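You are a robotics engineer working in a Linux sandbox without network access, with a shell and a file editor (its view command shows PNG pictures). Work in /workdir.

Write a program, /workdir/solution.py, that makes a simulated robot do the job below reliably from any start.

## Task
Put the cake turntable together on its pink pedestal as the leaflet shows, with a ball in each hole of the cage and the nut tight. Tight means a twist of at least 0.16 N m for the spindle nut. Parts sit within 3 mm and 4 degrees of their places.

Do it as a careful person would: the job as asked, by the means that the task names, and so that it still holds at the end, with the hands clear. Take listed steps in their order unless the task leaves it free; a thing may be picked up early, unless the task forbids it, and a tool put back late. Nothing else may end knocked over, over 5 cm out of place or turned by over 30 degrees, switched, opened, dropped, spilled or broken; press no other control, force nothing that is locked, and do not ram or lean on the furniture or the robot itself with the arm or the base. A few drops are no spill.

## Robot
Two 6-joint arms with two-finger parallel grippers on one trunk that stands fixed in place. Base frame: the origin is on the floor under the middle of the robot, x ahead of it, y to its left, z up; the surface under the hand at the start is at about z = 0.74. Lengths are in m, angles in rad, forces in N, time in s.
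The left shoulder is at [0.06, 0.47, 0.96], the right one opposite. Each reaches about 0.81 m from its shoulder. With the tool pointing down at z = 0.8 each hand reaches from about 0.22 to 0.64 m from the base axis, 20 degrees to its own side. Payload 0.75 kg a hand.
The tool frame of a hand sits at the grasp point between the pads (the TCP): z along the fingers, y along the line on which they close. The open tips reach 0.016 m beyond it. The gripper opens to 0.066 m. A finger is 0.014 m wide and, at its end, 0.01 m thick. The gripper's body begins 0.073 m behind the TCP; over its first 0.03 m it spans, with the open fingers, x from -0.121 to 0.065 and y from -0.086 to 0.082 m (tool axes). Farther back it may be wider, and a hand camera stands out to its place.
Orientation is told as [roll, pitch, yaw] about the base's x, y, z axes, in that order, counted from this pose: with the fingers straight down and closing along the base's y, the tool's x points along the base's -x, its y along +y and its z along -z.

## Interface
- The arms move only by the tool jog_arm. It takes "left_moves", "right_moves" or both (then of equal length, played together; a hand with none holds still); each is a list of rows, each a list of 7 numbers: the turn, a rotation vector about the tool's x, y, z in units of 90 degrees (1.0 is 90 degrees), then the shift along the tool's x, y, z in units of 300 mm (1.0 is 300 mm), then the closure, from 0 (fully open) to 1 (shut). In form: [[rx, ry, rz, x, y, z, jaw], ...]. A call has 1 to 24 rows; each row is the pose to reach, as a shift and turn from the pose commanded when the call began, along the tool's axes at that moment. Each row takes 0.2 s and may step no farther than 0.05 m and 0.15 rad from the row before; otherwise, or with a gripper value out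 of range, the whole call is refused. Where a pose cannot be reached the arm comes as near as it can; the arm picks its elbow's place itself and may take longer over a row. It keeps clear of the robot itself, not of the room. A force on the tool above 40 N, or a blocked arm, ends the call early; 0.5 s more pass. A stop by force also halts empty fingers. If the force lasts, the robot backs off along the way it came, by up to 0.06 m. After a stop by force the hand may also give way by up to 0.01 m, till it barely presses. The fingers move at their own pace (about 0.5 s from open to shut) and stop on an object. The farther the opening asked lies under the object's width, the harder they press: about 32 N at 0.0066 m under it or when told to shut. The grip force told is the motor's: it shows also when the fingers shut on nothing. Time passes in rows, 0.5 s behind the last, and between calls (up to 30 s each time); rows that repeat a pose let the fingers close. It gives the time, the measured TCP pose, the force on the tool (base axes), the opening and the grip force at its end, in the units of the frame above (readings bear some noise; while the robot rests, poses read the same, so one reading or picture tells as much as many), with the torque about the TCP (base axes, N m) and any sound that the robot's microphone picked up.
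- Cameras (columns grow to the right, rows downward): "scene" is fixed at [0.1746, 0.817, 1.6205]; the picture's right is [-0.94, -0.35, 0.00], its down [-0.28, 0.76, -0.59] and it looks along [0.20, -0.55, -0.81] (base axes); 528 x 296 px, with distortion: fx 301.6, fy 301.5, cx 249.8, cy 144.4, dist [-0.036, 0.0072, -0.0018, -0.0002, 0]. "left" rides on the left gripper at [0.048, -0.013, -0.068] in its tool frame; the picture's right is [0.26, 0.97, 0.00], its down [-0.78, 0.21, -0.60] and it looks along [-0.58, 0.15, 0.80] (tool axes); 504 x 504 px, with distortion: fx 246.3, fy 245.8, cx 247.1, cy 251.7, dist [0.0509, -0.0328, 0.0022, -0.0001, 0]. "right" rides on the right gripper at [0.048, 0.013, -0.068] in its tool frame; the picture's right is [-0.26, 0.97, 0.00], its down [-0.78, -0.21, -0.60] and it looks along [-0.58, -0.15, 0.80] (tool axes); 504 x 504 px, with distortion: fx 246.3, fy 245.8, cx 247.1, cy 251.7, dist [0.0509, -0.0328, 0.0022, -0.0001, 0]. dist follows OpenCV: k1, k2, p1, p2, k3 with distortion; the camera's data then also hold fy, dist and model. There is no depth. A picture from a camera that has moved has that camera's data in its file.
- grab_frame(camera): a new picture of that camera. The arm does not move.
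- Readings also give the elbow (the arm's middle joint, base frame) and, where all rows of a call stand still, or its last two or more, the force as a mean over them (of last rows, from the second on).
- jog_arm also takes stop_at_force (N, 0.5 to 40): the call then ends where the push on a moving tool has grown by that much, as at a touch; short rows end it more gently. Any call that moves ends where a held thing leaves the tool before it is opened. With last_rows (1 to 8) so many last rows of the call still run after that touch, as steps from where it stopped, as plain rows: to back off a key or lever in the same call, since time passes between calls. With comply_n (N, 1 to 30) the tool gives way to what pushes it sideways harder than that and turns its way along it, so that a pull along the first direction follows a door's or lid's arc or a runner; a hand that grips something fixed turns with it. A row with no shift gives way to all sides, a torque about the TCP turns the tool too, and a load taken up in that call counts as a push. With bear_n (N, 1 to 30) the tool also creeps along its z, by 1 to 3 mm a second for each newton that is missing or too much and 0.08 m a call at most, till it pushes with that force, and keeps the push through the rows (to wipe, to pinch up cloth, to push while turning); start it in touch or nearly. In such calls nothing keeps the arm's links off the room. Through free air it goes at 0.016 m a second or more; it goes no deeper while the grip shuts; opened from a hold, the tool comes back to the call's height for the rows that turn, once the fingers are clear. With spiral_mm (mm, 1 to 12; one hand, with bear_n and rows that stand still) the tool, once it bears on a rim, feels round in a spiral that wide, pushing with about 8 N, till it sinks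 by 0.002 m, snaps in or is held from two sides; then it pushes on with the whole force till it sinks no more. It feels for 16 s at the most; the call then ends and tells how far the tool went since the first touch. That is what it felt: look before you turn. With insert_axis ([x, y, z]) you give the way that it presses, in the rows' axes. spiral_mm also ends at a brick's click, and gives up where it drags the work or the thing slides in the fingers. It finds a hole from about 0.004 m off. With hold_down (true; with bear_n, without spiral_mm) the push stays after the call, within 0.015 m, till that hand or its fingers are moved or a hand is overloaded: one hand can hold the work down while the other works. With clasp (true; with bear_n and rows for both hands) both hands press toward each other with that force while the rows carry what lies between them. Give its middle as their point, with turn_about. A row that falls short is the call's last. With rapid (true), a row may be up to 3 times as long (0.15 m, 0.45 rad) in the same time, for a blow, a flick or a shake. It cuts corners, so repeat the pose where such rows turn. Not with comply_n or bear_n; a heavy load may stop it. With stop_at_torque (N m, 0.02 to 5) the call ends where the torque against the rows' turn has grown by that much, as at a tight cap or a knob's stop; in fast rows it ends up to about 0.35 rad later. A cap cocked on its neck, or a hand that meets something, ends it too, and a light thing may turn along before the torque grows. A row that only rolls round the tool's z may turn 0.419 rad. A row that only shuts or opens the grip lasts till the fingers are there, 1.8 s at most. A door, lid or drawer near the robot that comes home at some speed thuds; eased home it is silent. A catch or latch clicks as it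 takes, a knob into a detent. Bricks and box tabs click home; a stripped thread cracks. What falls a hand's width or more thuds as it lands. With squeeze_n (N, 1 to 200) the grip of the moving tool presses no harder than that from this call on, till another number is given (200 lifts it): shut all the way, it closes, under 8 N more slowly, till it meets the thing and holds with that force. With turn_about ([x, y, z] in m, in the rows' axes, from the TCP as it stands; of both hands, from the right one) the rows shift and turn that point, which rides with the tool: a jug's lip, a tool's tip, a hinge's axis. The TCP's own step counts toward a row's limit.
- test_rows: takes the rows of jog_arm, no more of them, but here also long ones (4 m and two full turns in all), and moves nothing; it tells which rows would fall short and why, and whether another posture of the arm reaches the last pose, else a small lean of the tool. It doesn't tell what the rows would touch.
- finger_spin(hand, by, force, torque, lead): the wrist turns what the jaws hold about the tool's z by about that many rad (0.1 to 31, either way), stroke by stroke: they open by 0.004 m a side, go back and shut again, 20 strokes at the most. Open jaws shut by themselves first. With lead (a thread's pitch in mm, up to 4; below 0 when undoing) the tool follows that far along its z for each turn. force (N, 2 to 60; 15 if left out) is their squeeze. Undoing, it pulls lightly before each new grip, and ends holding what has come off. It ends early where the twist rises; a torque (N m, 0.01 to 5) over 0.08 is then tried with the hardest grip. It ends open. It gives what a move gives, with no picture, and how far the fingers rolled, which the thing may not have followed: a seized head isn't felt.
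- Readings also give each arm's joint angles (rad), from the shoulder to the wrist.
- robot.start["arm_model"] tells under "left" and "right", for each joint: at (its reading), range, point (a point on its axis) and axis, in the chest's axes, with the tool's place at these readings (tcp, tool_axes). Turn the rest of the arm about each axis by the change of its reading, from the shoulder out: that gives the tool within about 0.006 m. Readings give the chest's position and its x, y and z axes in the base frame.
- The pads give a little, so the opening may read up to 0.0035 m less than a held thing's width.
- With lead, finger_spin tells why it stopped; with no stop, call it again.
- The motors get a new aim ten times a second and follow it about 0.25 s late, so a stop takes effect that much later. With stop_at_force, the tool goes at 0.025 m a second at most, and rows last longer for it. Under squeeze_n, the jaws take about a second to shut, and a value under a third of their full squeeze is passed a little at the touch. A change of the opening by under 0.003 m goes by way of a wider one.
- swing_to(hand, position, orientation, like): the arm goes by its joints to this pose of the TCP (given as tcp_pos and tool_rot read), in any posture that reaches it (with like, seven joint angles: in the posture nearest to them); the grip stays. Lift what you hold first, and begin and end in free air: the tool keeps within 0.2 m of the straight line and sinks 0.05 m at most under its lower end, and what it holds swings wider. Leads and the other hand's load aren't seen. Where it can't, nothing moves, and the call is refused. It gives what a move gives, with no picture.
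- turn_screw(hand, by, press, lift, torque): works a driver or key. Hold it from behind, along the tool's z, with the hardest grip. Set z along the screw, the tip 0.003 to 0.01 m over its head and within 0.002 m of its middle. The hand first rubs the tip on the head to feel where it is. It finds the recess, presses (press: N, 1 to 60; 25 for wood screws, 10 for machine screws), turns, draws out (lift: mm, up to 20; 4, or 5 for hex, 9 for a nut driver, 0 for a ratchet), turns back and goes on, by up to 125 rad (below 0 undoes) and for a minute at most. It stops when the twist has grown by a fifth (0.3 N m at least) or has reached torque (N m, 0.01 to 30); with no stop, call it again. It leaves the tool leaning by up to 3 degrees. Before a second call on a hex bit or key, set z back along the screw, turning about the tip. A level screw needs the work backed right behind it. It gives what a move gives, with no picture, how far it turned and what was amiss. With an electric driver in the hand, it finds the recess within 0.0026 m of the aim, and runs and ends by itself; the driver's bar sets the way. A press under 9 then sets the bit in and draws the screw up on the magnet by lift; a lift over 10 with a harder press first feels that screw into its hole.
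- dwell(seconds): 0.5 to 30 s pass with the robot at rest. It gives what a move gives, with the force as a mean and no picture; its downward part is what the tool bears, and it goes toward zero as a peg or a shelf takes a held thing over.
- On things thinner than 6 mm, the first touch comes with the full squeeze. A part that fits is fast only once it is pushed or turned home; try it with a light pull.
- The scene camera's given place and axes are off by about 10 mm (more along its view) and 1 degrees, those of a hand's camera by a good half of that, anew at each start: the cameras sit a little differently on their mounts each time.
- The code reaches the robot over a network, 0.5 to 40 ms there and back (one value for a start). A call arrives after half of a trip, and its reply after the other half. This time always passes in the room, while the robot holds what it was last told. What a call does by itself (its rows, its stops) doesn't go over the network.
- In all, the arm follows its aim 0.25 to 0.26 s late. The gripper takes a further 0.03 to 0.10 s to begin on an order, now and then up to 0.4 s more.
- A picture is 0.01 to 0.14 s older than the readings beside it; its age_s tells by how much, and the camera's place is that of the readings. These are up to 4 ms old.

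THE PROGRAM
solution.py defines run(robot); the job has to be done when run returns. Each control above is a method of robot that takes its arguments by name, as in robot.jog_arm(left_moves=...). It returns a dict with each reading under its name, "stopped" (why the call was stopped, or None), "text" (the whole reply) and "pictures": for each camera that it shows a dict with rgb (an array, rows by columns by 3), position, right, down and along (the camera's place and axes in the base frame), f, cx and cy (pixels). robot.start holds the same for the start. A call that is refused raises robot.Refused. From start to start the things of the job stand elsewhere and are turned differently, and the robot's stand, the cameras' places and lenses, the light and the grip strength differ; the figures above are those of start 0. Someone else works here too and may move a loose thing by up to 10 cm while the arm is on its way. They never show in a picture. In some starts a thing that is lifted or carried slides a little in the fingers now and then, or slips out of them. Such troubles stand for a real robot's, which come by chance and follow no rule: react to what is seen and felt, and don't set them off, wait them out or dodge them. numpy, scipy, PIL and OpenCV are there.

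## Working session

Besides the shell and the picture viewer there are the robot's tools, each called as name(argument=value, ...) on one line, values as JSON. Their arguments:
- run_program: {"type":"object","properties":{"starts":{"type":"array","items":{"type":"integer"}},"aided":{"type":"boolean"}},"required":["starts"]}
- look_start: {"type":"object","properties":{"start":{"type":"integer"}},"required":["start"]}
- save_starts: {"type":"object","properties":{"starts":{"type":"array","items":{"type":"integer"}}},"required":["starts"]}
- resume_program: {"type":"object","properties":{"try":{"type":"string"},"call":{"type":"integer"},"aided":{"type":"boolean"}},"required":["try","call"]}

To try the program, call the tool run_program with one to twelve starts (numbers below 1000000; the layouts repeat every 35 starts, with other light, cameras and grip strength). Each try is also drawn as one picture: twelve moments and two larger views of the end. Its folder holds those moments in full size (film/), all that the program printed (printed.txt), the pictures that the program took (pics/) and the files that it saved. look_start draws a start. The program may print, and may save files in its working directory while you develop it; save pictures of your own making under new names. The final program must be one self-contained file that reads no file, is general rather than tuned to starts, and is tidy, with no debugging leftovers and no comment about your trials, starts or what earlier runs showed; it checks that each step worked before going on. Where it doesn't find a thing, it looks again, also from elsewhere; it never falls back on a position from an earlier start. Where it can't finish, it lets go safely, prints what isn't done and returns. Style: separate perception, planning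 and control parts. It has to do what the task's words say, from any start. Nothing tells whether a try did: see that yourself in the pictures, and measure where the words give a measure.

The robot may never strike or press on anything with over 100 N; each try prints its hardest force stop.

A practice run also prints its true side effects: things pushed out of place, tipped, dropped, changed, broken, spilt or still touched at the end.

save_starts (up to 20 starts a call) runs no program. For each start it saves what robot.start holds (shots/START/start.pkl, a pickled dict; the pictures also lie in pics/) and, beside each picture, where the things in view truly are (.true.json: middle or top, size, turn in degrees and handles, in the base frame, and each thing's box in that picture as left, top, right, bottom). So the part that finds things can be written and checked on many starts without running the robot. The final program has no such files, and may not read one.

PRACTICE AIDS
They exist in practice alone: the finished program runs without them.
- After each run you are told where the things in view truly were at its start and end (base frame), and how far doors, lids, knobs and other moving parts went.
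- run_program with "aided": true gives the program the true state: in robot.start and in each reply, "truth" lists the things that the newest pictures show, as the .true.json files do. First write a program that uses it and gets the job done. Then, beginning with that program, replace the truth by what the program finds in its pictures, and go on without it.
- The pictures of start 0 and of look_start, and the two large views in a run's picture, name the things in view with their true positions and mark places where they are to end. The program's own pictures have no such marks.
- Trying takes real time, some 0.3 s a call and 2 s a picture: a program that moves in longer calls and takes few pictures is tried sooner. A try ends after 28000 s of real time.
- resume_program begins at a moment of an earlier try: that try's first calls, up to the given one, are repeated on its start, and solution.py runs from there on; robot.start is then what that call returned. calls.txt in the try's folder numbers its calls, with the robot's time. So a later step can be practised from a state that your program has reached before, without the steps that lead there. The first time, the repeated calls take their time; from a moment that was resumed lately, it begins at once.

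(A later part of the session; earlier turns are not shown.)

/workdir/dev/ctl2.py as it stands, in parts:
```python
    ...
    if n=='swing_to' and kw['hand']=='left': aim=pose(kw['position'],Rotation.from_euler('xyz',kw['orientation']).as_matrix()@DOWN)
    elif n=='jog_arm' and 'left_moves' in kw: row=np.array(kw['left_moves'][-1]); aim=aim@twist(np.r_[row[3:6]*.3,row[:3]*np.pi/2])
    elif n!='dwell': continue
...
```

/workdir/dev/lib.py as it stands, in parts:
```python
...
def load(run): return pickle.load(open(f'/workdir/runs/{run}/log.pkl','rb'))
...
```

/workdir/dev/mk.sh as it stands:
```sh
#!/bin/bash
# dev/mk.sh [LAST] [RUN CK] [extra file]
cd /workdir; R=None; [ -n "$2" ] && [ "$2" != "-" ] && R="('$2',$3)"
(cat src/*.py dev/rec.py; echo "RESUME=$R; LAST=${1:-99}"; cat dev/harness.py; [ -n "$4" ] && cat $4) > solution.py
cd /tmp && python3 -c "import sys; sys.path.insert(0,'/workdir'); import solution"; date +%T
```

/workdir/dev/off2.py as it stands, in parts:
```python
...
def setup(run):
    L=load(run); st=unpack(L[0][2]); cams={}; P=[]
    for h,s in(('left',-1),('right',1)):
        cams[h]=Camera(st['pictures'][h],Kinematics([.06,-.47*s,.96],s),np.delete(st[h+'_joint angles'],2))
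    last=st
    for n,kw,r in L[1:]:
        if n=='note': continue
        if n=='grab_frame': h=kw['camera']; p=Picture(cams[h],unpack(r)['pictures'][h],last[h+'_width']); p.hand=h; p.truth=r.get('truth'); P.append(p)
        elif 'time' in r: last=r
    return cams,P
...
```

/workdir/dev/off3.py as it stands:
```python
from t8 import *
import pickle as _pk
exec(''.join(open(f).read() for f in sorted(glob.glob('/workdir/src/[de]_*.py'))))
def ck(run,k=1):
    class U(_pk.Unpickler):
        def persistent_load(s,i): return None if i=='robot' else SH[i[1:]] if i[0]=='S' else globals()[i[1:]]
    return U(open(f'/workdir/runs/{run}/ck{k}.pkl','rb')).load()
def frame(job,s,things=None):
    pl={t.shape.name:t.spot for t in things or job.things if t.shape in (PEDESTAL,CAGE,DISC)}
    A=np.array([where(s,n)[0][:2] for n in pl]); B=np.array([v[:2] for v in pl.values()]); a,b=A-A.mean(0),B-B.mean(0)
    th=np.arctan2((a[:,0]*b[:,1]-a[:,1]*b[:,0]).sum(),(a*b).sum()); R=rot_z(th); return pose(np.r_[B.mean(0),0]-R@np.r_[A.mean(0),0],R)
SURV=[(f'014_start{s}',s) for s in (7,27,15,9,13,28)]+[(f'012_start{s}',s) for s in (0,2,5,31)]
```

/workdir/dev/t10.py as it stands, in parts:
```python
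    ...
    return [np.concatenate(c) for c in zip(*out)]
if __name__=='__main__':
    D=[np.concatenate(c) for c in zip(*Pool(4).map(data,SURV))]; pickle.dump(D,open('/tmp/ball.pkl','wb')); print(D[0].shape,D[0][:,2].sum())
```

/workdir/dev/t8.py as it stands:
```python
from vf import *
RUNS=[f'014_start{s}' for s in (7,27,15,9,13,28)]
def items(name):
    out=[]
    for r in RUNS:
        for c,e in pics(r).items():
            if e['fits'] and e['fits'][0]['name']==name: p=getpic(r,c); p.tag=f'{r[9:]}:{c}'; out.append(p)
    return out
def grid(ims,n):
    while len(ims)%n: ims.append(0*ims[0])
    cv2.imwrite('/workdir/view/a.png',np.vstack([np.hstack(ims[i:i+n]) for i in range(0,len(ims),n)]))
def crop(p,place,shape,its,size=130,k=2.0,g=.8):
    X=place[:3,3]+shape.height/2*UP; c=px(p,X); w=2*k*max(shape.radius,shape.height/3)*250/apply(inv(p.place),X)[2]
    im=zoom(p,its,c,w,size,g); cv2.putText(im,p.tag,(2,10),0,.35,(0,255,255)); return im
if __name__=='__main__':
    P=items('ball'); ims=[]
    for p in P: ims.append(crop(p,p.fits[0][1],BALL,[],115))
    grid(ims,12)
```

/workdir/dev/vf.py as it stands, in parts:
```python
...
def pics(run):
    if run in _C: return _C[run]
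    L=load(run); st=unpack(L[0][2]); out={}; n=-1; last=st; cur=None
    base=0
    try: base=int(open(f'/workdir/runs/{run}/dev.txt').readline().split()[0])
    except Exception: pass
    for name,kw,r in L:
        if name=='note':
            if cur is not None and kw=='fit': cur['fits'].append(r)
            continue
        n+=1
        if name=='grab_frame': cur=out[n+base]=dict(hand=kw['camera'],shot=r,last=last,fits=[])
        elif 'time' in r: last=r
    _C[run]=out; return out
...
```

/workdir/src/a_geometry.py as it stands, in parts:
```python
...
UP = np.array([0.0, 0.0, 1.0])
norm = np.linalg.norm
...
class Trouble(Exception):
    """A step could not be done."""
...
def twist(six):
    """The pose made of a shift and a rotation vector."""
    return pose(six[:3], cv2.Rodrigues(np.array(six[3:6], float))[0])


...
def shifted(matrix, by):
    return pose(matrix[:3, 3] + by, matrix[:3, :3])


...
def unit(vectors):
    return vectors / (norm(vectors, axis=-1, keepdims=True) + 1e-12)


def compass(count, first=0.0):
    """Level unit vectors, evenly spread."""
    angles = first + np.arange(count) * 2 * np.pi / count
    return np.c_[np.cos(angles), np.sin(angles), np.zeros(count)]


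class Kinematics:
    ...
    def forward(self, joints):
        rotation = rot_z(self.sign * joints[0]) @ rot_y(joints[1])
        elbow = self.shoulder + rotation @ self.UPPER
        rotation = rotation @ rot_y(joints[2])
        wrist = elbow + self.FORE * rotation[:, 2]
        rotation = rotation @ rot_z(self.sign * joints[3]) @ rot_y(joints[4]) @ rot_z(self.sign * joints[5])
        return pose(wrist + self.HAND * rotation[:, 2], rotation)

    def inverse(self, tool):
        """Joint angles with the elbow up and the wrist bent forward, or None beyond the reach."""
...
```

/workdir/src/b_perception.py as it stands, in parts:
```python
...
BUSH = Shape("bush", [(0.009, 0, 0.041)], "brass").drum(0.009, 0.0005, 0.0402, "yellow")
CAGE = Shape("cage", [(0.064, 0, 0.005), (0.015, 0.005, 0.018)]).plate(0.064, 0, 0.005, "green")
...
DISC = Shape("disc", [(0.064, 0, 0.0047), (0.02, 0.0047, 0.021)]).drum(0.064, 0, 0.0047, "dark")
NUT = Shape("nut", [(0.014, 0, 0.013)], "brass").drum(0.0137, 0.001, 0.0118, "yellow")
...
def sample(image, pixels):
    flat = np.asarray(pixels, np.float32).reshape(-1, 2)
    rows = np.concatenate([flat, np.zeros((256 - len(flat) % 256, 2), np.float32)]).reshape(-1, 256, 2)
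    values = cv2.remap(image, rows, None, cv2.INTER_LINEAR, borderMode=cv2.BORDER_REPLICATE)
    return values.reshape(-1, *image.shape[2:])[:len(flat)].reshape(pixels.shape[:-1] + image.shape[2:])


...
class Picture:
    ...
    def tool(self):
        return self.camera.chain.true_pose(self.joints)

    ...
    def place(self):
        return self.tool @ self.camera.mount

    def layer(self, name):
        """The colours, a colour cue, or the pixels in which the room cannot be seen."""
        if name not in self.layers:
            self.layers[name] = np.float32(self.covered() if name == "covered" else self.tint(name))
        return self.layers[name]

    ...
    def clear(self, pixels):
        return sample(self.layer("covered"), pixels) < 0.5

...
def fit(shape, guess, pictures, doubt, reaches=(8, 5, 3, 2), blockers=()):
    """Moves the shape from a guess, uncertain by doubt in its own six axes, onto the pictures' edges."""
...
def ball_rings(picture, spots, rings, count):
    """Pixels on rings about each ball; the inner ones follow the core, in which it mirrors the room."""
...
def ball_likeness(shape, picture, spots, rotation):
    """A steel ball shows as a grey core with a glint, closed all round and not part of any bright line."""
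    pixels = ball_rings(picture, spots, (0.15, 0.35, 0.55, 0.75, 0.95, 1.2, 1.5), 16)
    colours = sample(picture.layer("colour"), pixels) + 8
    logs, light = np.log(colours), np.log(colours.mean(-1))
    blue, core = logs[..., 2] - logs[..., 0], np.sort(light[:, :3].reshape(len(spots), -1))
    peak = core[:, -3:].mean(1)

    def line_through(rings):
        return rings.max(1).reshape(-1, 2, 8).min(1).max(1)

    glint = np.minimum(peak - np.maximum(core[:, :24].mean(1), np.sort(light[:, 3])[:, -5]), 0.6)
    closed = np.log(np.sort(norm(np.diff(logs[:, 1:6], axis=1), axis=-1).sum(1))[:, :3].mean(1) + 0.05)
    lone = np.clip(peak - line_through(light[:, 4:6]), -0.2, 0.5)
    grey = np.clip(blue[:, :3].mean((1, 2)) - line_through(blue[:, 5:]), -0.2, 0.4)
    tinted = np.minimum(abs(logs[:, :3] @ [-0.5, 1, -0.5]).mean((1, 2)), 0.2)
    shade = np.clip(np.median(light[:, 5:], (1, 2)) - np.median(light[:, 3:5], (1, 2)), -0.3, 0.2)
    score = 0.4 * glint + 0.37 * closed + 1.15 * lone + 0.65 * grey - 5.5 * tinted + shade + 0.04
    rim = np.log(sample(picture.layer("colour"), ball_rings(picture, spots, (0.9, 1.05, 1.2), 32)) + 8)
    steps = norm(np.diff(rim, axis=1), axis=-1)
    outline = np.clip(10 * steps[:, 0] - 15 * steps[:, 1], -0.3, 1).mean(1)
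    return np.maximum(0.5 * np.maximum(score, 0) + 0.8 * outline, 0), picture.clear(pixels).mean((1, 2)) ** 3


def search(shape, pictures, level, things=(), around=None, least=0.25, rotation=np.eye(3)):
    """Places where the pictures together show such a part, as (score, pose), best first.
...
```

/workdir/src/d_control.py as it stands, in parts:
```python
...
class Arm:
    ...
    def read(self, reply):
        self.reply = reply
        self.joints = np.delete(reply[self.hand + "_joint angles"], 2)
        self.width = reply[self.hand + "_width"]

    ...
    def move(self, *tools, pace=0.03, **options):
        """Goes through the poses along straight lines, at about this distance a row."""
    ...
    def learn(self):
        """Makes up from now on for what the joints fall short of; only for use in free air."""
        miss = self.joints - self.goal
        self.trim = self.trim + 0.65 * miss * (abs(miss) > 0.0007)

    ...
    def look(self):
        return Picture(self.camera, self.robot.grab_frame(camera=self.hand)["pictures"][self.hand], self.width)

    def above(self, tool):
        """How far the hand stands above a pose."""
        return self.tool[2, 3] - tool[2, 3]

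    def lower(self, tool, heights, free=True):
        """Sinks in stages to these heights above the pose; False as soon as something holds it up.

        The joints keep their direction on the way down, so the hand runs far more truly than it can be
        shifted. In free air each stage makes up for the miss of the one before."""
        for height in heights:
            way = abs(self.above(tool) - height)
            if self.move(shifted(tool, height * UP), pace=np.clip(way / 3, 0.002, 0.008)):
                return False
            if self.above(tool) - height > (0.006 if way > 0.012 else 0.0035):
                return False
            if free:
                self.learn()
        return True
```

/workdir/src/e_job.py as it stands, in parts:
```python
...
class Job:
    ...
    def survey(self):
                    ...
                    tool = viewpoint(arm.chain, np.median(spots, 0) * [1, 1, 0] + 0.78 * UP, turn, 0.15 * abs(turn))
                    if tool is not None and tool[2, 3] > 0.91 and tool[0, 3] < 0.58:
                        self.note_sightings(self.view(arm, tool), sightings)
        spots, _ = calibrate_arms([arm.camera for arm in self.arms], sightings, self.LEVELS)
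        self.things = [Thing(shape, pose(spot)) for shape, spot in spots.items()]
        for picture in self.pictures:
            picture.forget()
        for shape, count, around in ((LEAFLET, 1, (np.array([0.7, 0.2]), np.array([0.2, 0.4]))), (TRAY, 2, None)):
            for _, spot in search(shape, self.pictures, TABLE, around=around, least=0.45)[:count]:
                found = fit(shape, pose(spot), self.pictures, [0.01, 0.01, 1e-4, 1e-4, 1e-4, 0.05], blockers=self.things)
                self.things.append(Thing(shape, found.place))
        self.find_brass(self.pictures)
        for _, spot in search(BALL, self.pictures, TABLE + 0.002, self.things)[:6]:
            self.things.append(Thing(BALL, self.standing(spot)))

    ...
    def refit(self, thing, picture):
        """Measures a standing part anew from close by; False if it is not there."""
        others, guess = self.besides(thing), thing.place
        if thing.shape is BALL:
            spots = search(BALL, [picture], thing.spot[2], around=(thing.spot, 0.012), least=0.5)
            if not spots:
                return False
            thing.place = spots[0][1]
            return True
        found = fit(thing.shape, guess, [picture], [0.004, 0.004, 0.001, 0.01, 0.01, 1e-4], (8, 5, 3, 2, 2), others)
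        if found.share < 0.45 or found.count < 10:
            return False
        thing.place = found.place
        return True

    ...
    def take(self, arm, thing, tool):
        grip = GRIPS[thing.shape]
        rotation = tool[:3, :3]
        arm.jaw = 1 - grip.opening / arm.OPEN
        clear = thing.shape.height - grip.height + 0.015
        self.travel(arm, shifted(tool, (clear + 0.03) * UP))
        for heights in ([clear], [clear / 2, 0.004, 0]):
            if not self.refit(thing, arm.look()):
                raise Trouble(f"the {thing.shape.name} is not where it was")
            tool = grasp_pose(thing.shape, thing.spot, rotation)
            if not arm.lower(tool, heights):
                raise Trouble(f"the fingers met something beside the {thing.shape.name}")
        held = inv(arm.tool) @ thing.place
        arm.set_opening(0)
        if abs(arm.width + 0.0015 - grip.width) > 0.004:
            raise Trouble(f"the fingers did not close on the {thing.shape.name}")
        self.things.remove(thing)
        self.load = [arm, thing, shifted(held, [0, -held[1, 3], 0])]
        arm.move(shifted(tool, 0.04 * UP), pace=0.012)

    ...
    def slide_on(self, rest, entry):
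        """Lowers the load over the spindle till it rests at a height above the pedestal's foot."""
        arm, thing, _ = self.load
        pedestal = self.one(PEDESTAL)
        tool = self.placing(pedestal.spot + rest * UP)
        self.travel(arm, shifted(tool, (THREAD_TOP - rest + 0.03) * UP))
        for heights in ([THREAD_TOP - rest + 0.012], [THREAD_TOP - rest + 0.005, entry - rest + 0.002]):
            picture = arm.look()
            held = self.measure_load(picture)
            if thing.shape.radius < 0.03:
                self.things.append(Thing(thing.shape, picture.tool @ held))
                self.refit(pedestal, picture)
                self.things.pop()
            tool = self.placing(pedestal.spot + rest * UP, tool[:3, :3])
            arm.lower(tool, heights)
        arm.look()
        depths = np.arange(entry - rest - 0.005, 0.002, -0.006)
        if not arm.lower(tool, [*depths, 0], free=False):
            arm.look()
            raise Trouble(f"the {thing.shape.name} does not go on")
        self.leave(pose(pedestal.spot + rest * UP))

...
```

resume_program(try="012_start0", call=98)

```text
start 0: the program ran to its end; ended at 393 s after 102 calls; force stops 0; side effects: none; picture: runs/015_start0/film.png
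truly, at the start (base frame, m): turntable pedestal middle [0.339, 0.259, 0.794], turned 121.0 degrees; brass bush middle [0.279, 0.496, 0.761], turned -35.0 degrees; ball cage middle [0.38, 0.01, 0.753], turned -90.0 degrees; steel ball middle [0.403, -0.073, 0.753], turned -52.0 degrees; steel ball middle [0.54, 0.161, 0.749], turned -116.0 degrees; steel ball middle [0.445, 0.112, 0.749], turned 119.0 degrees; steel ball middle [0.425, -0.061, 0.753], turned -113.0 degrees; steel ball middle [0.57, -0.13, 0.753], turned -156.0 degrees; steel ball middle [0.386, -0.168, 0.753], turned -80.0 degrees; bearing disc middle [0.54, 0.01, 0.754], turned -90.0 degrees; turntable platter middle [0.505, 0.565, 0.789], turned -90.0 degrees; spindle nut middle [0.338, 0.494, 0.75], turned -76.0 degrees; bearing tray middle [0.46, -0.045, 0.746], turned -90.0 degrees; turntable leaflet middle [0.742, 0.26, 0.873], turned -90.0 degrees
truly, at the end (base frame, m): turntable pedestal middle [0.339, 0.259, 0.794], turned 121.0 degrees; brass bush middle [0.339, 0.258, 0.816], turned -73.0 degrees; ball cage middle [0.338, 0.258, 0.804], turned -72.0 degrees; steel ball middle [0.363, 0.009, 0.753], turned -44.0 degrees; steel ball middle [0.324, 0.302, 0.804], turned -91.0 degrees; steel ball middle [0.37, 0.293, 0.804], turned -144.0 degrees; steel ball middle [0.292, 0.268, 0.804], turned -60.0 degrees; steel ball middle [0.57, -0.13, 0.753], turned -156.0 degrees; bearing disc middle [0.54, 0.01, 0.754], turned -90.0 degrees; turntable platter middle [0.505, 0.565, 0.789], turned -90.0 degrees; spindle nut middle [0.338, 0.494, 0.75], turned -76.0 degrees; bearing tray middle [0.46, -0.045, 0.746], turned -90.0 degrees; drum tray middle [0.642, -0.06, 0.516], turned -90.0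 degrees; turntable leaflet middle [0.742, 0.26, 0.873], turned -90.0 degrees
ck 3 98; ck 4 118; ck 5 136; ck 6 174; "solution.py", line 1276, in <lambda>
    Job.steps=lambda s:[s.survey,s.fit_bush,s.fit_cage]+[lambda:_ball(s)]*6+[lambda:_disc(s),lambda:_nut(s)]
                                                                ~~~~~^^^
  File "solution.py", line 1260, in _ball
    arm=self.fetch(ball,spot+0.004*UP)
  File "solution.py", line 1101, in fetch
    return self.fetch(thing, spot)
           ~~~~~~~~~~^^^^^^^^^^^^^
  File "solution.py", line 1104, in fetch
    self.take(arm, thing, tool)
    ~~~~~~~~~^^^^^^^^^^^^^^^^^^
  File "solution.py", line 1067, in take
    raise Trouble(f"the fingers met something beside the {thing.shape.name}")
<run_path>.Trouble: the fingers met something beside the ball
```

```bash
cd /workdir; sed -n '1,24p' runs/015_start0/dev.txt; echo ...; tail -28 runs/015_start0/dev.txt; cd dev;  export OMP_NUM_THREADS=1 OPENBLAS_NUM_THREADS=1; python3 vf.py 015_start0:111 015_start0:115 015_start0:118 015_start0:167 015_start0:174 015_start0:198
```

```text
98 STEP 3
99   l move [343.7, 261.0, 924.1] lean 0.00 miss [1.4, -0.8, 1.6] w 47.6 
100   fit cage [342.7, 261.9, 796.7] moved [-1.1, 0.9, 2.6] tilt [-3.1, 1.3] 1.0 84
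100 turn 0.768
101   l move [448.1, 109.5, 812.5] lean 0.00 miss [-0.6, -2.7, 0.8] w 33.7 
103   l move [451.1, 112.8, 782.5] lean 0.00 miss [-1.6, -0.4, -0.4] w 33.7 
105   l move [450.4, 111.8, 770.2] lean 0.00 miss [-1.0, 2.0, -0.3] w 33.7 
106   l move [450.4, 111.8, 762.0] lean 0.00 miss [-1.1, 2.0, -1.2] w 33.7 
107   l move [450.4, 111.8, 758.0] lean 0.00 miss [0.7, -1.0, -0.7] w 33.7 
108   l jaw 0 w 17.2 31.7 
109   l move [450.4, 111.8, 798.0] lean 0.00 miss [0.5, -1.6, 1.1] w 17.2 
110   l move [380.7, 291.9, 855.4] lean 0.00 miss [-0.8, 0.6, 1.1] w 17.2 
111   fit ball [376.4, 294.3, 838.7] moved [-0.2, 0.2, -0.6] tilt [-3.3, -1.4] 0.706 12
111 turn 0.768
112   l move [380.8, 291.7, 831.0] lean 0.00 miss [-0.1, 1.3, -0.8] w 17.2 
113   l move [380.8, 291.7, 821.0] lean 0.00 miss [0.4, 0.8, 0.4] w 17.2 
114   l move [380.8, 291.7, 816.0] lean 0.00 miss [0.5, -0.1, 1.0] w 17.0 
116   l jaw 0.034 w 33.8 0.0 
117   l move [382.9, 292.8, 862.8] lean 0.01 miss [-2.2, 0.1, 1.6] w 33.8 
118 cpu 4.482
118 STEP 4
119   l move [546.1, 164.7, 812.5] lean 0.00 miss [-0.5, -0.5, 0.6] w 33.8 
121   l move [547.4, 164.1, 782.5] lean 0.00 miss [-0.6, -1.1, 1.4] w 33.8 
123   l move [547.3, 163.4, 770.2] lean 0.00 miss [-0.1, -0.7, 1.9] w 33.8 
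...
167 turn 0.82
168   l move [302.1, 271.1, 832.9] lean 0.00 miss [0.1, 1.8, 0.7] w 17.1 
169   l move [302.1, 271.1, 822.9] lean 0.00 miss [0.4, 0.7, -0.3] w 17.1 
170   l move [302.1, 271.1, 817.9] lean 0.00 miss [0.3, -0.4, 1.3] w 17.1 
172   l jaw 0.034 w 34.0 0.1 
173   l move [302.1, 270.9, 862.7] lean 0.00 miss [-0.9, 1.1, 2.3] w 34.3 
174 cpu 7.917
174 STEP 6
175   r move [411.6, -68.1, 816.5] lean 0.00 miss [0.6, 0.3, 1.9] w 34.0 
177   r move [410.4, -69.4, 786.5] lean 0.00 miss [0.6, 0.2, 1.3] w 34.0 
179   r move [410.4, -69.6, 774.2] lean 0.00 miss [0.1, 0.5, 0.2] w 34.0 
180   r move [410.4, -69.6, 766.0] lean 0.00 miss [-0.5, 0.4, 0.2] w 34.0 
181   r move [410.4, -69.6, 762.0] lean 0.00 miss [-1.0, -0.0, -0.0] w 34.0 
182   r jaw 0 w 17.3 31.8 
183   r move [410.4, -69.6, 802.0] lean 0.00 miss [-1.5, -0.5, -2.2] w 17.3 
184   l move [320.0, 500.0, 950.0] lean 0.00 miss [-1.2, 0.9, 1.5] w 34.3 
185   r move [371.0, 11.5, 797.0] lean 0.00 miss [-0.6, -1.4, 1.8] w 17.3 
186   fit ball [367.3, 8.2, 779.9] moved [-0.6, -0.1, -0.3] tilt [0.5, 6.5] 0.333 6
187   r move [371.0, 11.5, 774.0] lean 0.00 miss [-1.3, 0.3, -0.1] w 17.3 
188   r move [371.0, 11.5, 766.0] lean 0.00 miss [-2.0, -0.7, -2.7] w 17.3 
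189   r move [371.0, 11.5, 761.0] lean 0.00 miss [-1.0, 0.8, 1.2] w 17.3 
190   r jaw 0.034 w 34.2 0.0 
191   r move [371.3, 11.5, 807.1] lean 0.00 miss [-1.4, -0.8, -1.1] w 34.2 
193   r move [320.0, -500.0, 950.0] lean 0.00 miss [-0.7, 0.5, 1.4] w 34.2 
195   l move [371.4, 7.9, 816.5] lean 0.00 miss [1.4, -1.0, 1.2] w 34.3 
197   l move [369.8, 10.3, 786.5] lean 0.00 miss [-0.3, 0.8, 0.7] w 34.3 
199   l move [371.1, 9.2, 774.2] lean 0.00 miss [-0.3, -0.0, 0.8] w 34.3 
200   l move [371.1, 9.2, 766.0] lean 0.00 miss [3.0, -2.6, 3.8] w 34.3 
```

View /workdir/view/a.png

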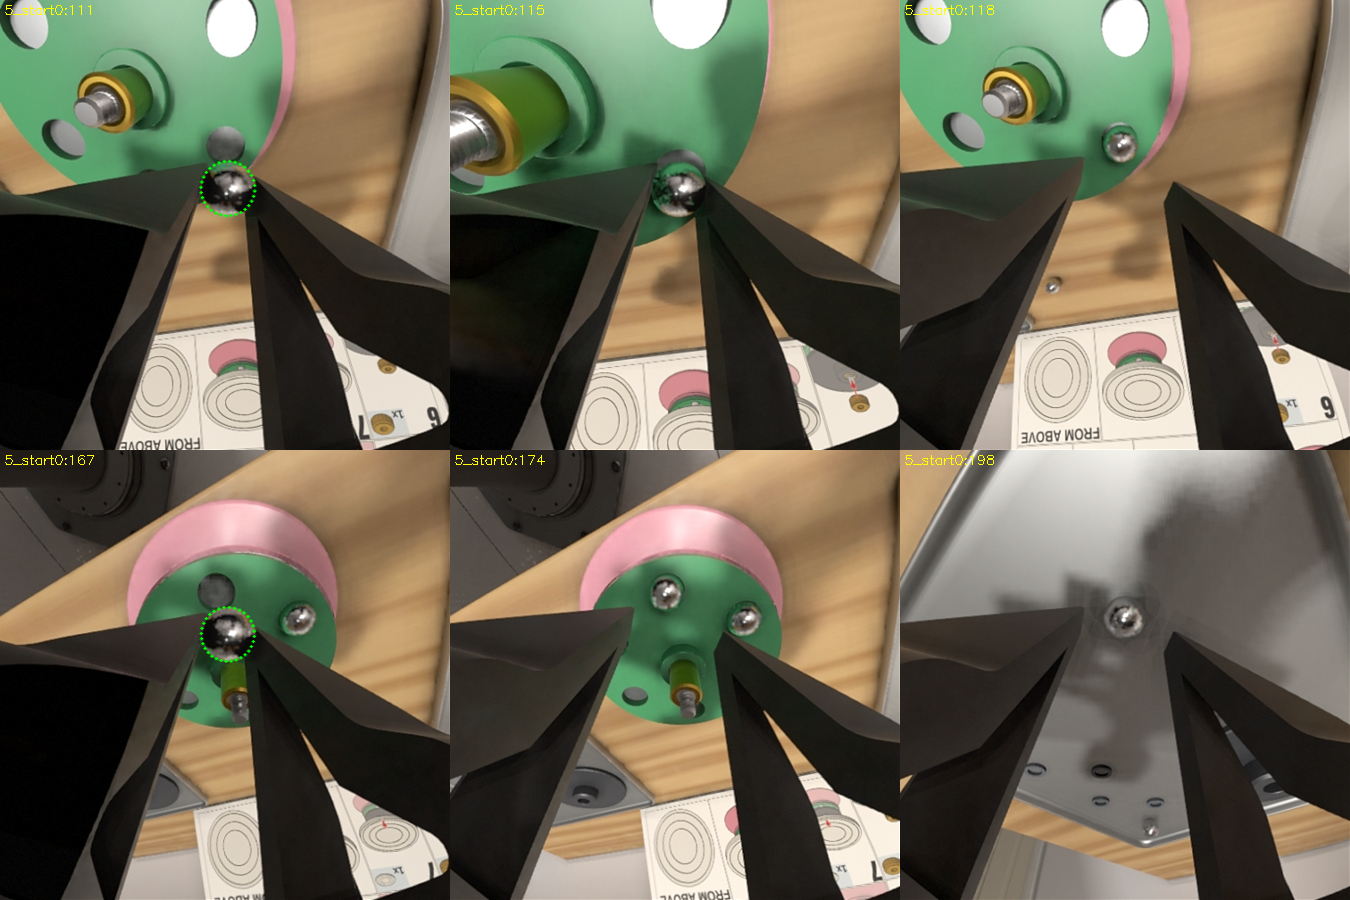

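```bash
cd /workdir/dev; cat > t14.py <<'E'
from off3 import *
def replay(run,k):
    """yield call no, hand, aims(list), measured joints"""
    job=ck(run,k) if isinstance(k,int) else ck(*k); L=[c for c in load(run) if c[0]!='note']; base=job.ncall
    first=int(open(f'/workdir/runs/{run}/dev.txt').readline().split()[0]); aim={a.hand:a.aim for a in job.arms}; ch={a.hand:a.chain for a in job.arms}
    for i,(n,kw,r) in enumerate(L):
        if i+first<=base or n!='jog_arm': continue
        h='left' if 'left_moves' in kw else 'right'; o=ch[h].forward(aim[h]); A=[ch[h].inverse(o@twist(np.r_[np.array(w[3:6])*.3,np.array(w[:3])*np.pi/2])) for w in kw[h+'_moves']]
        q=np.delete(r[h+'_joint angles'],2); yield i+first,h,aim[h],A,q,ch[h],r
        aim[h]=q if r['stopped'] else A[-1]
if __name__=='__main__':
    pq={}
    for n,h,a0,A,q,ch,r in replay('015_start0',3):
        if 101<=n<=107 or n>=195: print(n,h[0],len(A),'daim',((A[-1]-a0)*1e3).round(),'dq',((q-pq.get(h,q))*1e3).round(),'lag',((q-A[-1])*1e3).round(),'q',q[1:3])
        pq[h]=q
E
python3 t14.py
```

```text
101 l 18 daim [ 118.  725. -746.   -2.   40. -780.] dq [ 119.  706. -742.    1.   35. -787.] lag [ 2.  7. -0. -0. -0.  1.] q [0.77 1.21]
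103 l 6 daim [-12.  50.  14.  -0. -64. -10.] dq [-10.  48.  22.  -1. -64.  -8.] lag [ 5.  5.  7. -1. -0.  3.] q [0.82 1.23]
105 l 6 daim [  4.  25.  -4.  -0. -20.   8.] dq [ -2.  22.   2.   0. -19.   0.] lag [-1.  3. 14. -1.  0. -5.] q [0.84 1.23]
106 l 6 daim [  1.  18.  -5.  -0. -15.   2.] dq [  0.  19.  -3.   0. -13.   0.] lag [-2.  3. 16. -1.  2. -6.] q [0.86 1.23]
107 l 5 daim [ 1.  8. -4. -0. -8.  1.] dq [  2.  16. -19.   0.   0.   8.] lag [-1. 12.  1. -1. 10.  0.] q [0.88 1.21]
195 l 2 daim [  1.  27.  21.  -1. -48.   4.] dq [  0.  31.  21.   2. -54.   0.] lag [-3. 12. -9.  2.  9. -6.] q [0.88 0.99]
197 l 6 daim [  0.  33.  41.  -0. -74.   1.] dq [  2.  26.  57.  -4. -80.  10.] lag [-1.  5.  7. -2.  3.  3.] q [0.9  1.05]
199 l 5 daim [ -3.  30. -29.   3. -15.  -7.] dq [  0.  33. -22.   0.  -7.  -9.] lag [ 2.  7. 13. -5. 11.  1.] q [0.94 1.02]
200 l 5 daim [ -1.  14.  10.   3. -20.   1.] dq [ -4.   9.   1.   5. -30.   0.] lag [-0.  3.  4. -3.  1. -0.] q [0.94 1.03]
```

```bash
cd /workdir && python3 - <<'E'
def rep(a,b):
    global s
    assert s.count(a)==1,a
    s=s.replace(a,b)
p='src/b_perception.py'; s=open(p).read()
rep('''    rim = np.log(sample(picture.layer("colour"), ball_rings(picture, spots, (0.9, 1.05, 1.2), 32)) + 8)
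    steps = norm(np.diff(rim, axis=1), axis=-1)
    outline = np.clip(10 * steps[:, 0] - 15 * steps[:, 1], -0.3, 1).mean(1)
    return np.maximum(0.5 * np.maximum(score, 0) + 0.8 * outline, 0), picture.clear(pixels).mean((1, 2)) ** 3''',
'''    if np.median(norm(spots - picture.place[:3, 3], axis=1)) < 0.18:
        rim = np.log(sample(picture.layer("colour"), ball_rings(picture, spots, (0.9, 1.05, 1.2), 32)) + 8)
        steps = norm(np.diff(rim, axis=1), axis=-1)
        score = 0.4 * score + 0.8 * np.clip(10 * steps[:, 0] - 15 * steps[:, 1], -0.3, 1).mean(1)
    return np.maximum(score, 0), picture.clear(pixels).mean((1, 2)) ** 3''')
open(p,'w').write(s)
p='src/d_control.py'; s=open(p).read()
a=s.index('    def lower(')
s=s[:a]+'''    def lower(self, tool, heights, free=True):
        """Sinks in stages to these heights above the pose; False as soon as something holds it up.

        The joints keep their direction on the way down, so the hand runs far more truly than it can be
        shifted. In free air each stage makes up for the miss of the one before."""
        for height in heights:
            way = abs(self.above(tool) - height)
            self.move(shifted(tool, height * UP), pace=np.clip(way / 3, 0.002, 0.008))
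            if self.above(tool) - height > 0.0055:
                return False
            if free:
                self.learn()
        return True

    def settle(self, tool, heights, tolerance):
        """Sinks to the pose, and again from a little higher while the joints stick too far off it."""
        for attempt in range(6):
            if not self.lower(tool, heights):
                return False
            miss = (self.tool[:3, 3] - tool[:3, 3] - heights[-1] * UP) / tolerance
            if norm(miss) < 1 + 0.15 * attempt:
                break
            self.move(shifted(tool, (heights[-1] + 0.016) * UP), pace=0.008)
            heights = [heights[-1] + 0.006, heights[-1]]
        return True
'''
open(p,'w').write(s)
p='src/e_job.py'; s=open(p).read()
rep('''            if not arm.lower(tool, heights):
                raise Trouble(f"the fingers met''','''            if not arm.settle(tool, heights, 0.0022 if heights[-1] == 0 else 0.01):
                raise Trouble(f"the fingers met''')
rep("for heights in ([clear], [clear / 2, 0.004, 0]):","for heights in ([clear], [clear / 3, 0]):")
rep('''            arm.lower(tool, heights)
        arm.look()''','''            arm.settle(tool, heights, np.array([0.001, 0.001, 0.003]) if len(heights) > 1 else 0.01)
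        arm.look()''')
rep('''        if not arm.lower(tool, [*depths, 0], free=False):''','''        if not arm.lower(tool, [*depths, -0.001], free=False):''')
rep("least=0.5)","least=0.45)")
open(p,'w').write(s)
E
dev/mk.sh 99 015_start0 6 dev/e1.py
```

```text
11:56:16
```

resume_program(try="015_start0", call=174)

```text
start 0: the program ran to its end; ended at 655 s after 179 calls; force stops 0; side effects: tt nut is still touched; picture: runs/016_start0/film.png
truly, at the start (base frame, m): turntable pedestal middle [0.339, 0.259, 0.794], turned 121.0 degrees; brass bush middle [0.279, 0.496, 0.761], turned -35.0 degrees; ball cage middle [0.38, 0.01, 0.753], turned -90.0 degrees; steel ball middle [0.403, -0.073, 0.753], turned -52.0 degrees; steel ball middle [0.54, 0.161, 0.749], turned -116.0 degrees; steel ball middle [0.445, 0.112, 0.749], turned 119.0 degrees; steel ball middle [0.425, -0.061, 0.753], turned -113.0 degrees; steel ball middle [0.57, -0.13, 0.753], turned -156.0 degrees; steel ball middle [0.386, -0.168, 0.753], turned -80.0 degrees; bearing disc middle [0.54, 0.01, 0.754], turned -90.0 degrees; turntable platter middle [0.505, 0.565, 0.789], turned -90.0 degrees; spindle nut middle [0.338, 0.494, 0.75], turned -76.0 degrees; bearing tray middle [0.46, -0.045, 0.746], turned -90.0 degrees; turntable leaflet middle [0.742, 0.26, 0.873], turned -90.0 degrees
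truly, at the end (base frame, m): turntable pedestal middle [0.339, 0.259, 0.794], turned 121.0 degrees; ball cage middle [0.338, 0.258, 0.804], turned -80.0 degrees; bearing disc middle [0.339, 0.258, 0.824], turned -51.0 degrees; turntable platter middle [0.505, 0.565, 0.789], turned -90.0 degrees; spindle nut middle [0.339, 0.259, 0.853], turned -73.0 degrees; bearing tray middle [0.46, -0.045, 0.746], turned -90.0 degrees; platter tray middle [0.46, 0.565, 0.772], turned -90.0 degrees; turntable leaflet middle [0.742, 0.26, 0.873], turned -90.0 degrees
ck 6 174; ck 7 216; ck 8 254; ck 9 293; ck 10 336; end 353
```

```bash
cd /workdir; awk '$1>=293' runs/016_start0/dev.txt | cut -c1-110; cd dev;  export OMP_NUM_THREADS=1 OPENBLAS_NUM_THREADS=1; python3 -c "
from vf import *
print(list(pics('016_start0'))[-16:])"
```

```text
293 cpu 8.159
293 STEP 9
294   l move [544.3, 15.3, 826.0] lean 0.40 miss [-0.8, -0.8, 4.0] w 57.9 
295   fit disc [545.4, 14.1, 744.0] moved [-1.3, 1.0, 0.4] tilt [0.0, 5.7] 1.0 64
296   l move [543.1, 16.3, 796.3] lean 0.40 miss [-1.8, -1.3, 2.7] w 57.9 
297   fit disc [545.1, 14.1, 744.1] moved [-0.3, -0.0, 0.1] tilt [-3.4, 7.7] 0.983 58
298   l move [542.8, 16.3, 777.8] lean 0.40 miss [-3.3, 0.3, -2.1] w 57.9 
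299   l move [542.8, 16.3, 768.5] lean 0.40 miss [-1.1, 1.0, -2.1] w 57.9 
300   l move [542.8, 16.3, 784.5] lean 0.40 miss [-2.7, 2.6, -8.4] w 57.9 
301   l move [542.8, 16.3, 774.5] lean 0.40 miss [1.1, -1.5, 2.8] w 57.9 
302   l move [542.8, 16.3, 768.5] lean 0.40 miss [0.4, -0.8, 0.9] w 57.9 
303   l jaw 0 w 39.1 31.8 
304   l move [542.8, 16.3, 808.5] lean 0.40 miss [-1.1, 0.4, -7.1] w 39.1 
305   l move [527.9, 200.0, 800.2] lean 0.39 miss [-1.4, 0.3, -3.0] w 39.1 
306   fit disc [529.3, 200.3, 774.9] moved [0.7, -0.0, 2.2] tilt [-16.1, -7.0] 1.0 42
307   l move [527.6, 200.1, 775.1] lean 0.38 miss [-1.8, 0.9, 0.5] w 39.1 
308   l move [527.6, 200.1, 767.1] lean 0.38 miss [-0.6, 0.2, -2.0] w 39.1 
309   l move [527.6, 200.1, 762.1] lean 0.38 miss [1.1, -0.3, 1.6] w 39.1 
310   l jaw 0.058 w 58.4 0.0 
311   l move [529.8, 199.6, 809.2] lean 0.38 miss [-1.3, 2.0, -1.9] w 58.4 
312   l move [532.6, 198.5, 821.2] lean 0.00 miss [-1.7, 1.7, 1.6] w 58.4 
313   fit disc [532.1, 199.4, 740.1] moved [2.1, -0.6, 0.1] tilt [3.7, 1.8] 1.0 75
314   l move [534.7, 197.9, 791.3] lean 0.00 miss [-1.3, 0.9, 2.5] w 58.4 
315   fit disc [532.1, 199.8, 740.3] moved [-0.0, 0.4, 0.2] tilt [4.8, 4.0] 1.0 62
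316   l move [534.7, 198.3, 772.8] lean 0.00 miss [-0.5, -0.0, 0.3] w 58.4 
317   l move [534.7, 198.3, 763.5] lean 0.00 miss [-0.2, -0.2, -0.1] w 58.4 
318   l jaw 0 w 39.5 32.1 
319   l move [534.7, 198.3, 803.5] lean 0.00 miss [-2.2, 1.0, -4.6] w 39.5 
320   l move [346.2, 259.4, 902.1] lean 0.01 miss [-1.0, 0.4, 1.5] w 39.5 
321   fit disc [344.0, 261.4, 882.4] moved [1.2, -0.5, 2.2] tilt [-20.3, 5.5] 0.979 47
322   l move [345.4, 259.8, 881.9] lean 0.01 miss [-0.1, 0.0, 0.3] w 39.5 
323   fit disc [342.8, 261.0, 861.2] moved [0.1, -0.0, 0.0] tilt [-0.1, 0.8] 0.979 47
324   l move [345.3, 259.8, 874.9] lean 0.01 miss [-1.1, 0.7, -0.5] w 39.5 
325   l move [345.3, 259.8, 857.9] lean 0.01 miss [-1.1, 0.4, -0.5] w 39.5 
326   l move [345.3, 259.8, 873.9] lean 0.01 miss [-1.1, 1.2, -0.0] w 39.5 
327   l move [345.3, 259.8, 863.9] lean 0.01 miss [-0.2, 0.6, -0.4] w 39.5 
328   l move [345.3, 259.8, 857.9] lean 0.01 miss [-0.5, 0.7, -1.0] w 39.5 
330   l move [345.3, 259.8, 850.9] lean 0.01 miss [0.4, 0.1, 0.4] w 39.5 
331   l move [345.3, 259.8, 844.9] lean 0.01 miss [0.3, 0.2, -0.2] w 39.5 
332   l move [345.3, 259.8, 838.9] lean 0.01 miss [0.7, -0.1, 0.4] w 39.5 
333   l move [345.3, 259.8, 833.0] lean 0.01 miss [0.5, 0.0, 2.5] w 39.5 
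334   l jaw 0.058 w 58.0 0.1 
335   l move [348.3, 261.6, 880.2] lean 0.01 miss [-1.3, 1.4, 1.0] w 58.2 
336 cpu 2.632
336 STEP 10
337   l move [341.4, 494.5, 816.8] lean 0.00 miss [-1.7, 0.4, 1.0] w 44.3 
338   fit nut [340.3, 495.7, 743.6] moved [-0.3, 0.5, -0.0] tilt [-0.3, 0.1] 1.0 28
339   l move [341.1, 495.0, 786.8] lean 0.00 miss [-2.2, 0.3, -0.3] w 44.3 
340   fit nut [340.0, 495.5, 743.4] moved [-0.4, -0.2, -0.2] tilt [-0.1, 0.8] 0.75 18
341   l move [340.7, 494.8, 769.9] lean 0.00 miss [-1.0, 0.6, -0.8] w 44.3 
342   l move [340.7, 494.8, 761.6] lean 0.00 miss [-1.6, -0.0, -1.4] w 44.3 
343   l jaw 0 w 26.8 31.9 
344   l move [340.7, 494.8, 801.6] lean 0.00 miss [1.9, -0.2, 3.6] w 26.8 
345   l move [343.6, 261.0, 895.8] lean 0.01 miss [-1.5, 1.7, -2.4] w 26.8 
346   fit nut [342.4, 262.8, 876.4] moved [0.5, -0.1, -0.4] tilt [5.7, 5.1] 0.5 5
347   l move [343.0, 261.0, 878.2] lean 0.01 miss [-1.3, 0.9, -0.1] w 26.8 
348   fit nut [341.0, 261.8, 861.3] moved [-0.8, -0.3, 0.4] tilt [-3.6, -4.2] 0.4 4
349   l move [343.0, 261.0, 871.2] lean 0.01 miss [-0.7, 0.4, -0.0] w 26.8 
350   l move [343.0, 261.0, 868.2] lean 0.01 miss [-0.2, 0.0, -0.7] w 26.8 
352   l move [343.0, 261.0, 862.2] lean 0.01 miss [0.2, 0.1, 0.2] w 26.8 
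353 cpu 0.596
[293, 295, 297, 306, 313, 315, 321, 323, 329, 336, 338, 340, 346, 348, 351, 353]
```

```bash
cd /workdir/dev;  export OMP_NUM_THREADS=1 OPENBLAS_NUM_THREADS=1; python3 vf.py 016_start0:293 016_start0:323 016_start0:336 016_start0:346:220 016_start0:348:220 016_start0:353:220:.8:265:215
```

```text
(no output)
```

View /workdir/view/a.png

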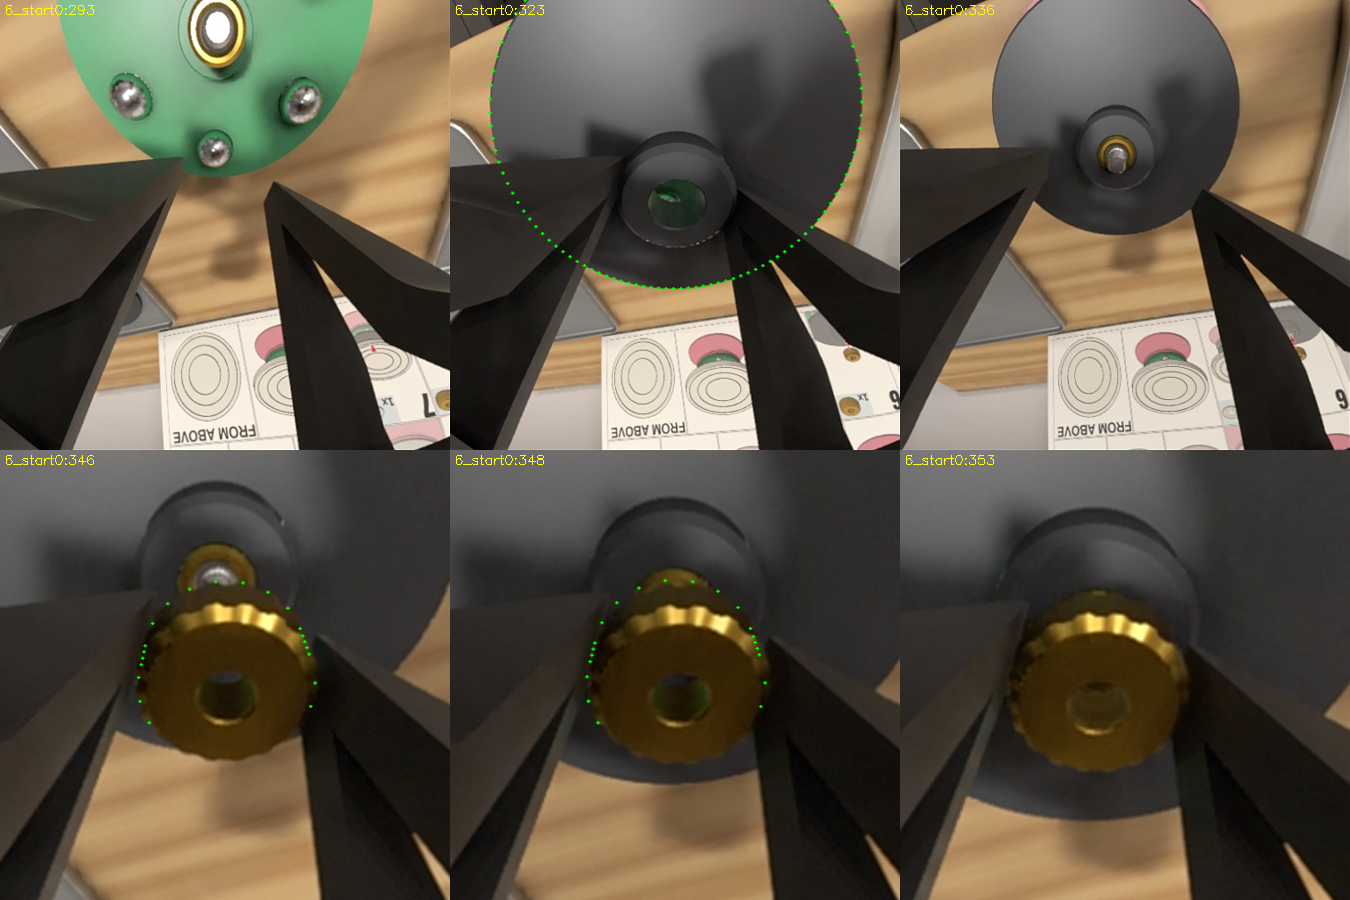

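```bash
cd /workdir/dev;  export OMP_NUM_THREADS=1 OPENBLAS_NUM_THREADS=1; cat > t15.py <<'E'
from t8 import *
from scipy.ndimage import maximum_filter
def scan(name,sh,rs,hs,floor=None):
    acc=0
    for p in items(name):
        g=p.fits[0][1].copy(); 
        if sh.radius<.03:
            C=search(sh,[p],g[2,3],around=(g[:3,3],.012),least=.5)
            if not C: continue
            g=C[0][1]; g[2,3]=.744 if g[2,3]>.742 else .74
        else: g[2,3]=.744
        f=fit(sh,g,[p],[.004,.004,1e-4,1e-4,1e-4,1e-4],(8,5,3,2,2))
        if f.share<.5: continue
        L=np.log(p.layer('colour')+8); gx,gy=cv2.Sobel(L,-1,1,0)/8,cv2.Sobel(L,-1,0,1)/8
        X=f.place[:3,3]+rs[:,None,None,None]*compass(48)+hs[None,:,None,None]*UP
        u=px(p,X); t=unit(np.roll(u,1,2)-np.roll(u,-1,2)); d=norm(sample(gx,u)*t[...,1:]-sample(gy,u)*t[...,:1],axis=-1)
        ok=p.clear(u); acc=acc+(np.minimum(d,.06)*ok).sum(2)/np.maximum(ok.sum(2),1)
    pk=np.argwhere((acc==maximum_filter(acc,5))); pk=sorted(pk,key=lambda i:-acc[tuple(i)])[:6]
    print(name,[(round(rs[i]*1e3,1).item(),round(hs[j]*1e3,1).item(),round(acc[i,j]/acc.mean(),2).item()) for i,j in pk])
a=lambda x,y:np.arange(x,y,.2)*1e-3
scan('cage',CAGE,a(60,68),a(-2,9)); scan('cage',CAGE,a(7,18),a(2,22))
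scan('disc',DISC,a(60,68),a(-2,9)); scan('disc',DISC,a(7,23),a(2,25))
scan('nut',NUT,a(2,16),a(7,16)); scan('bush',BUSH,a(4,11),a(36,44))
ims=[]
for n,sh in(('cage',CAGE),('disc',DISC)):
    for p in items(n)[1:8:2]: ims.append(crop(p,p.fits[0][1],sh,[],340,.5,.5))
grid(ims,4)
E
python3 t15.py
```

```text
cage [(63.0, 8.4, 2.01), (63.0, 8.6, 2.01), (63.2, 7.2, 2.01), (63.2, 7.4, 2.01), (63.2, 7.6, 2.01), (63.2, 7.8, 2.01)]
cage [(7.0, 7.0, 1.37), (7.0, 7.2, 1.37), (7.0, 7.4, 1.37), (7.0, 7.6, 1.37), (7.0, 7.8, 1.37), (7.0, 8.0, 1.37)]
disc [(64.0, 5.6, 2.09), (64.4, 5.0, 2.09), (66.4, 8.6, 0.73), (61.8, -2.0, 0.4), (60.0, -2.0, 0.39), (60.0, 1.4, 0.38)]
disc [(9.4, 20.4, 1.8), (20.0, 19.0, 1.62), (18.0, 21.2, 1.44), (7.0, 16.6, 1.42), (20.2, 5.6, 1.33), (19.6, 4.2, 1.31)]
nut [(14.0, 9.0, 1.37), (14.2, 9.6, 1.37), (15.0, 7.2, 1.37), (13.8, 11.2, 1.37), (2.4, 7.0, 1.37), (4.8, 11.8, 1.36)]
bush [(8.8, 39.4, 1.12), (8.0, 41.2, 1.12), (6.8, 40.8, 1.09), (5.4, 39.8, 1.09), (6.0, 38.8, 1.09), (5.2, 39.2, 1.09)]
```

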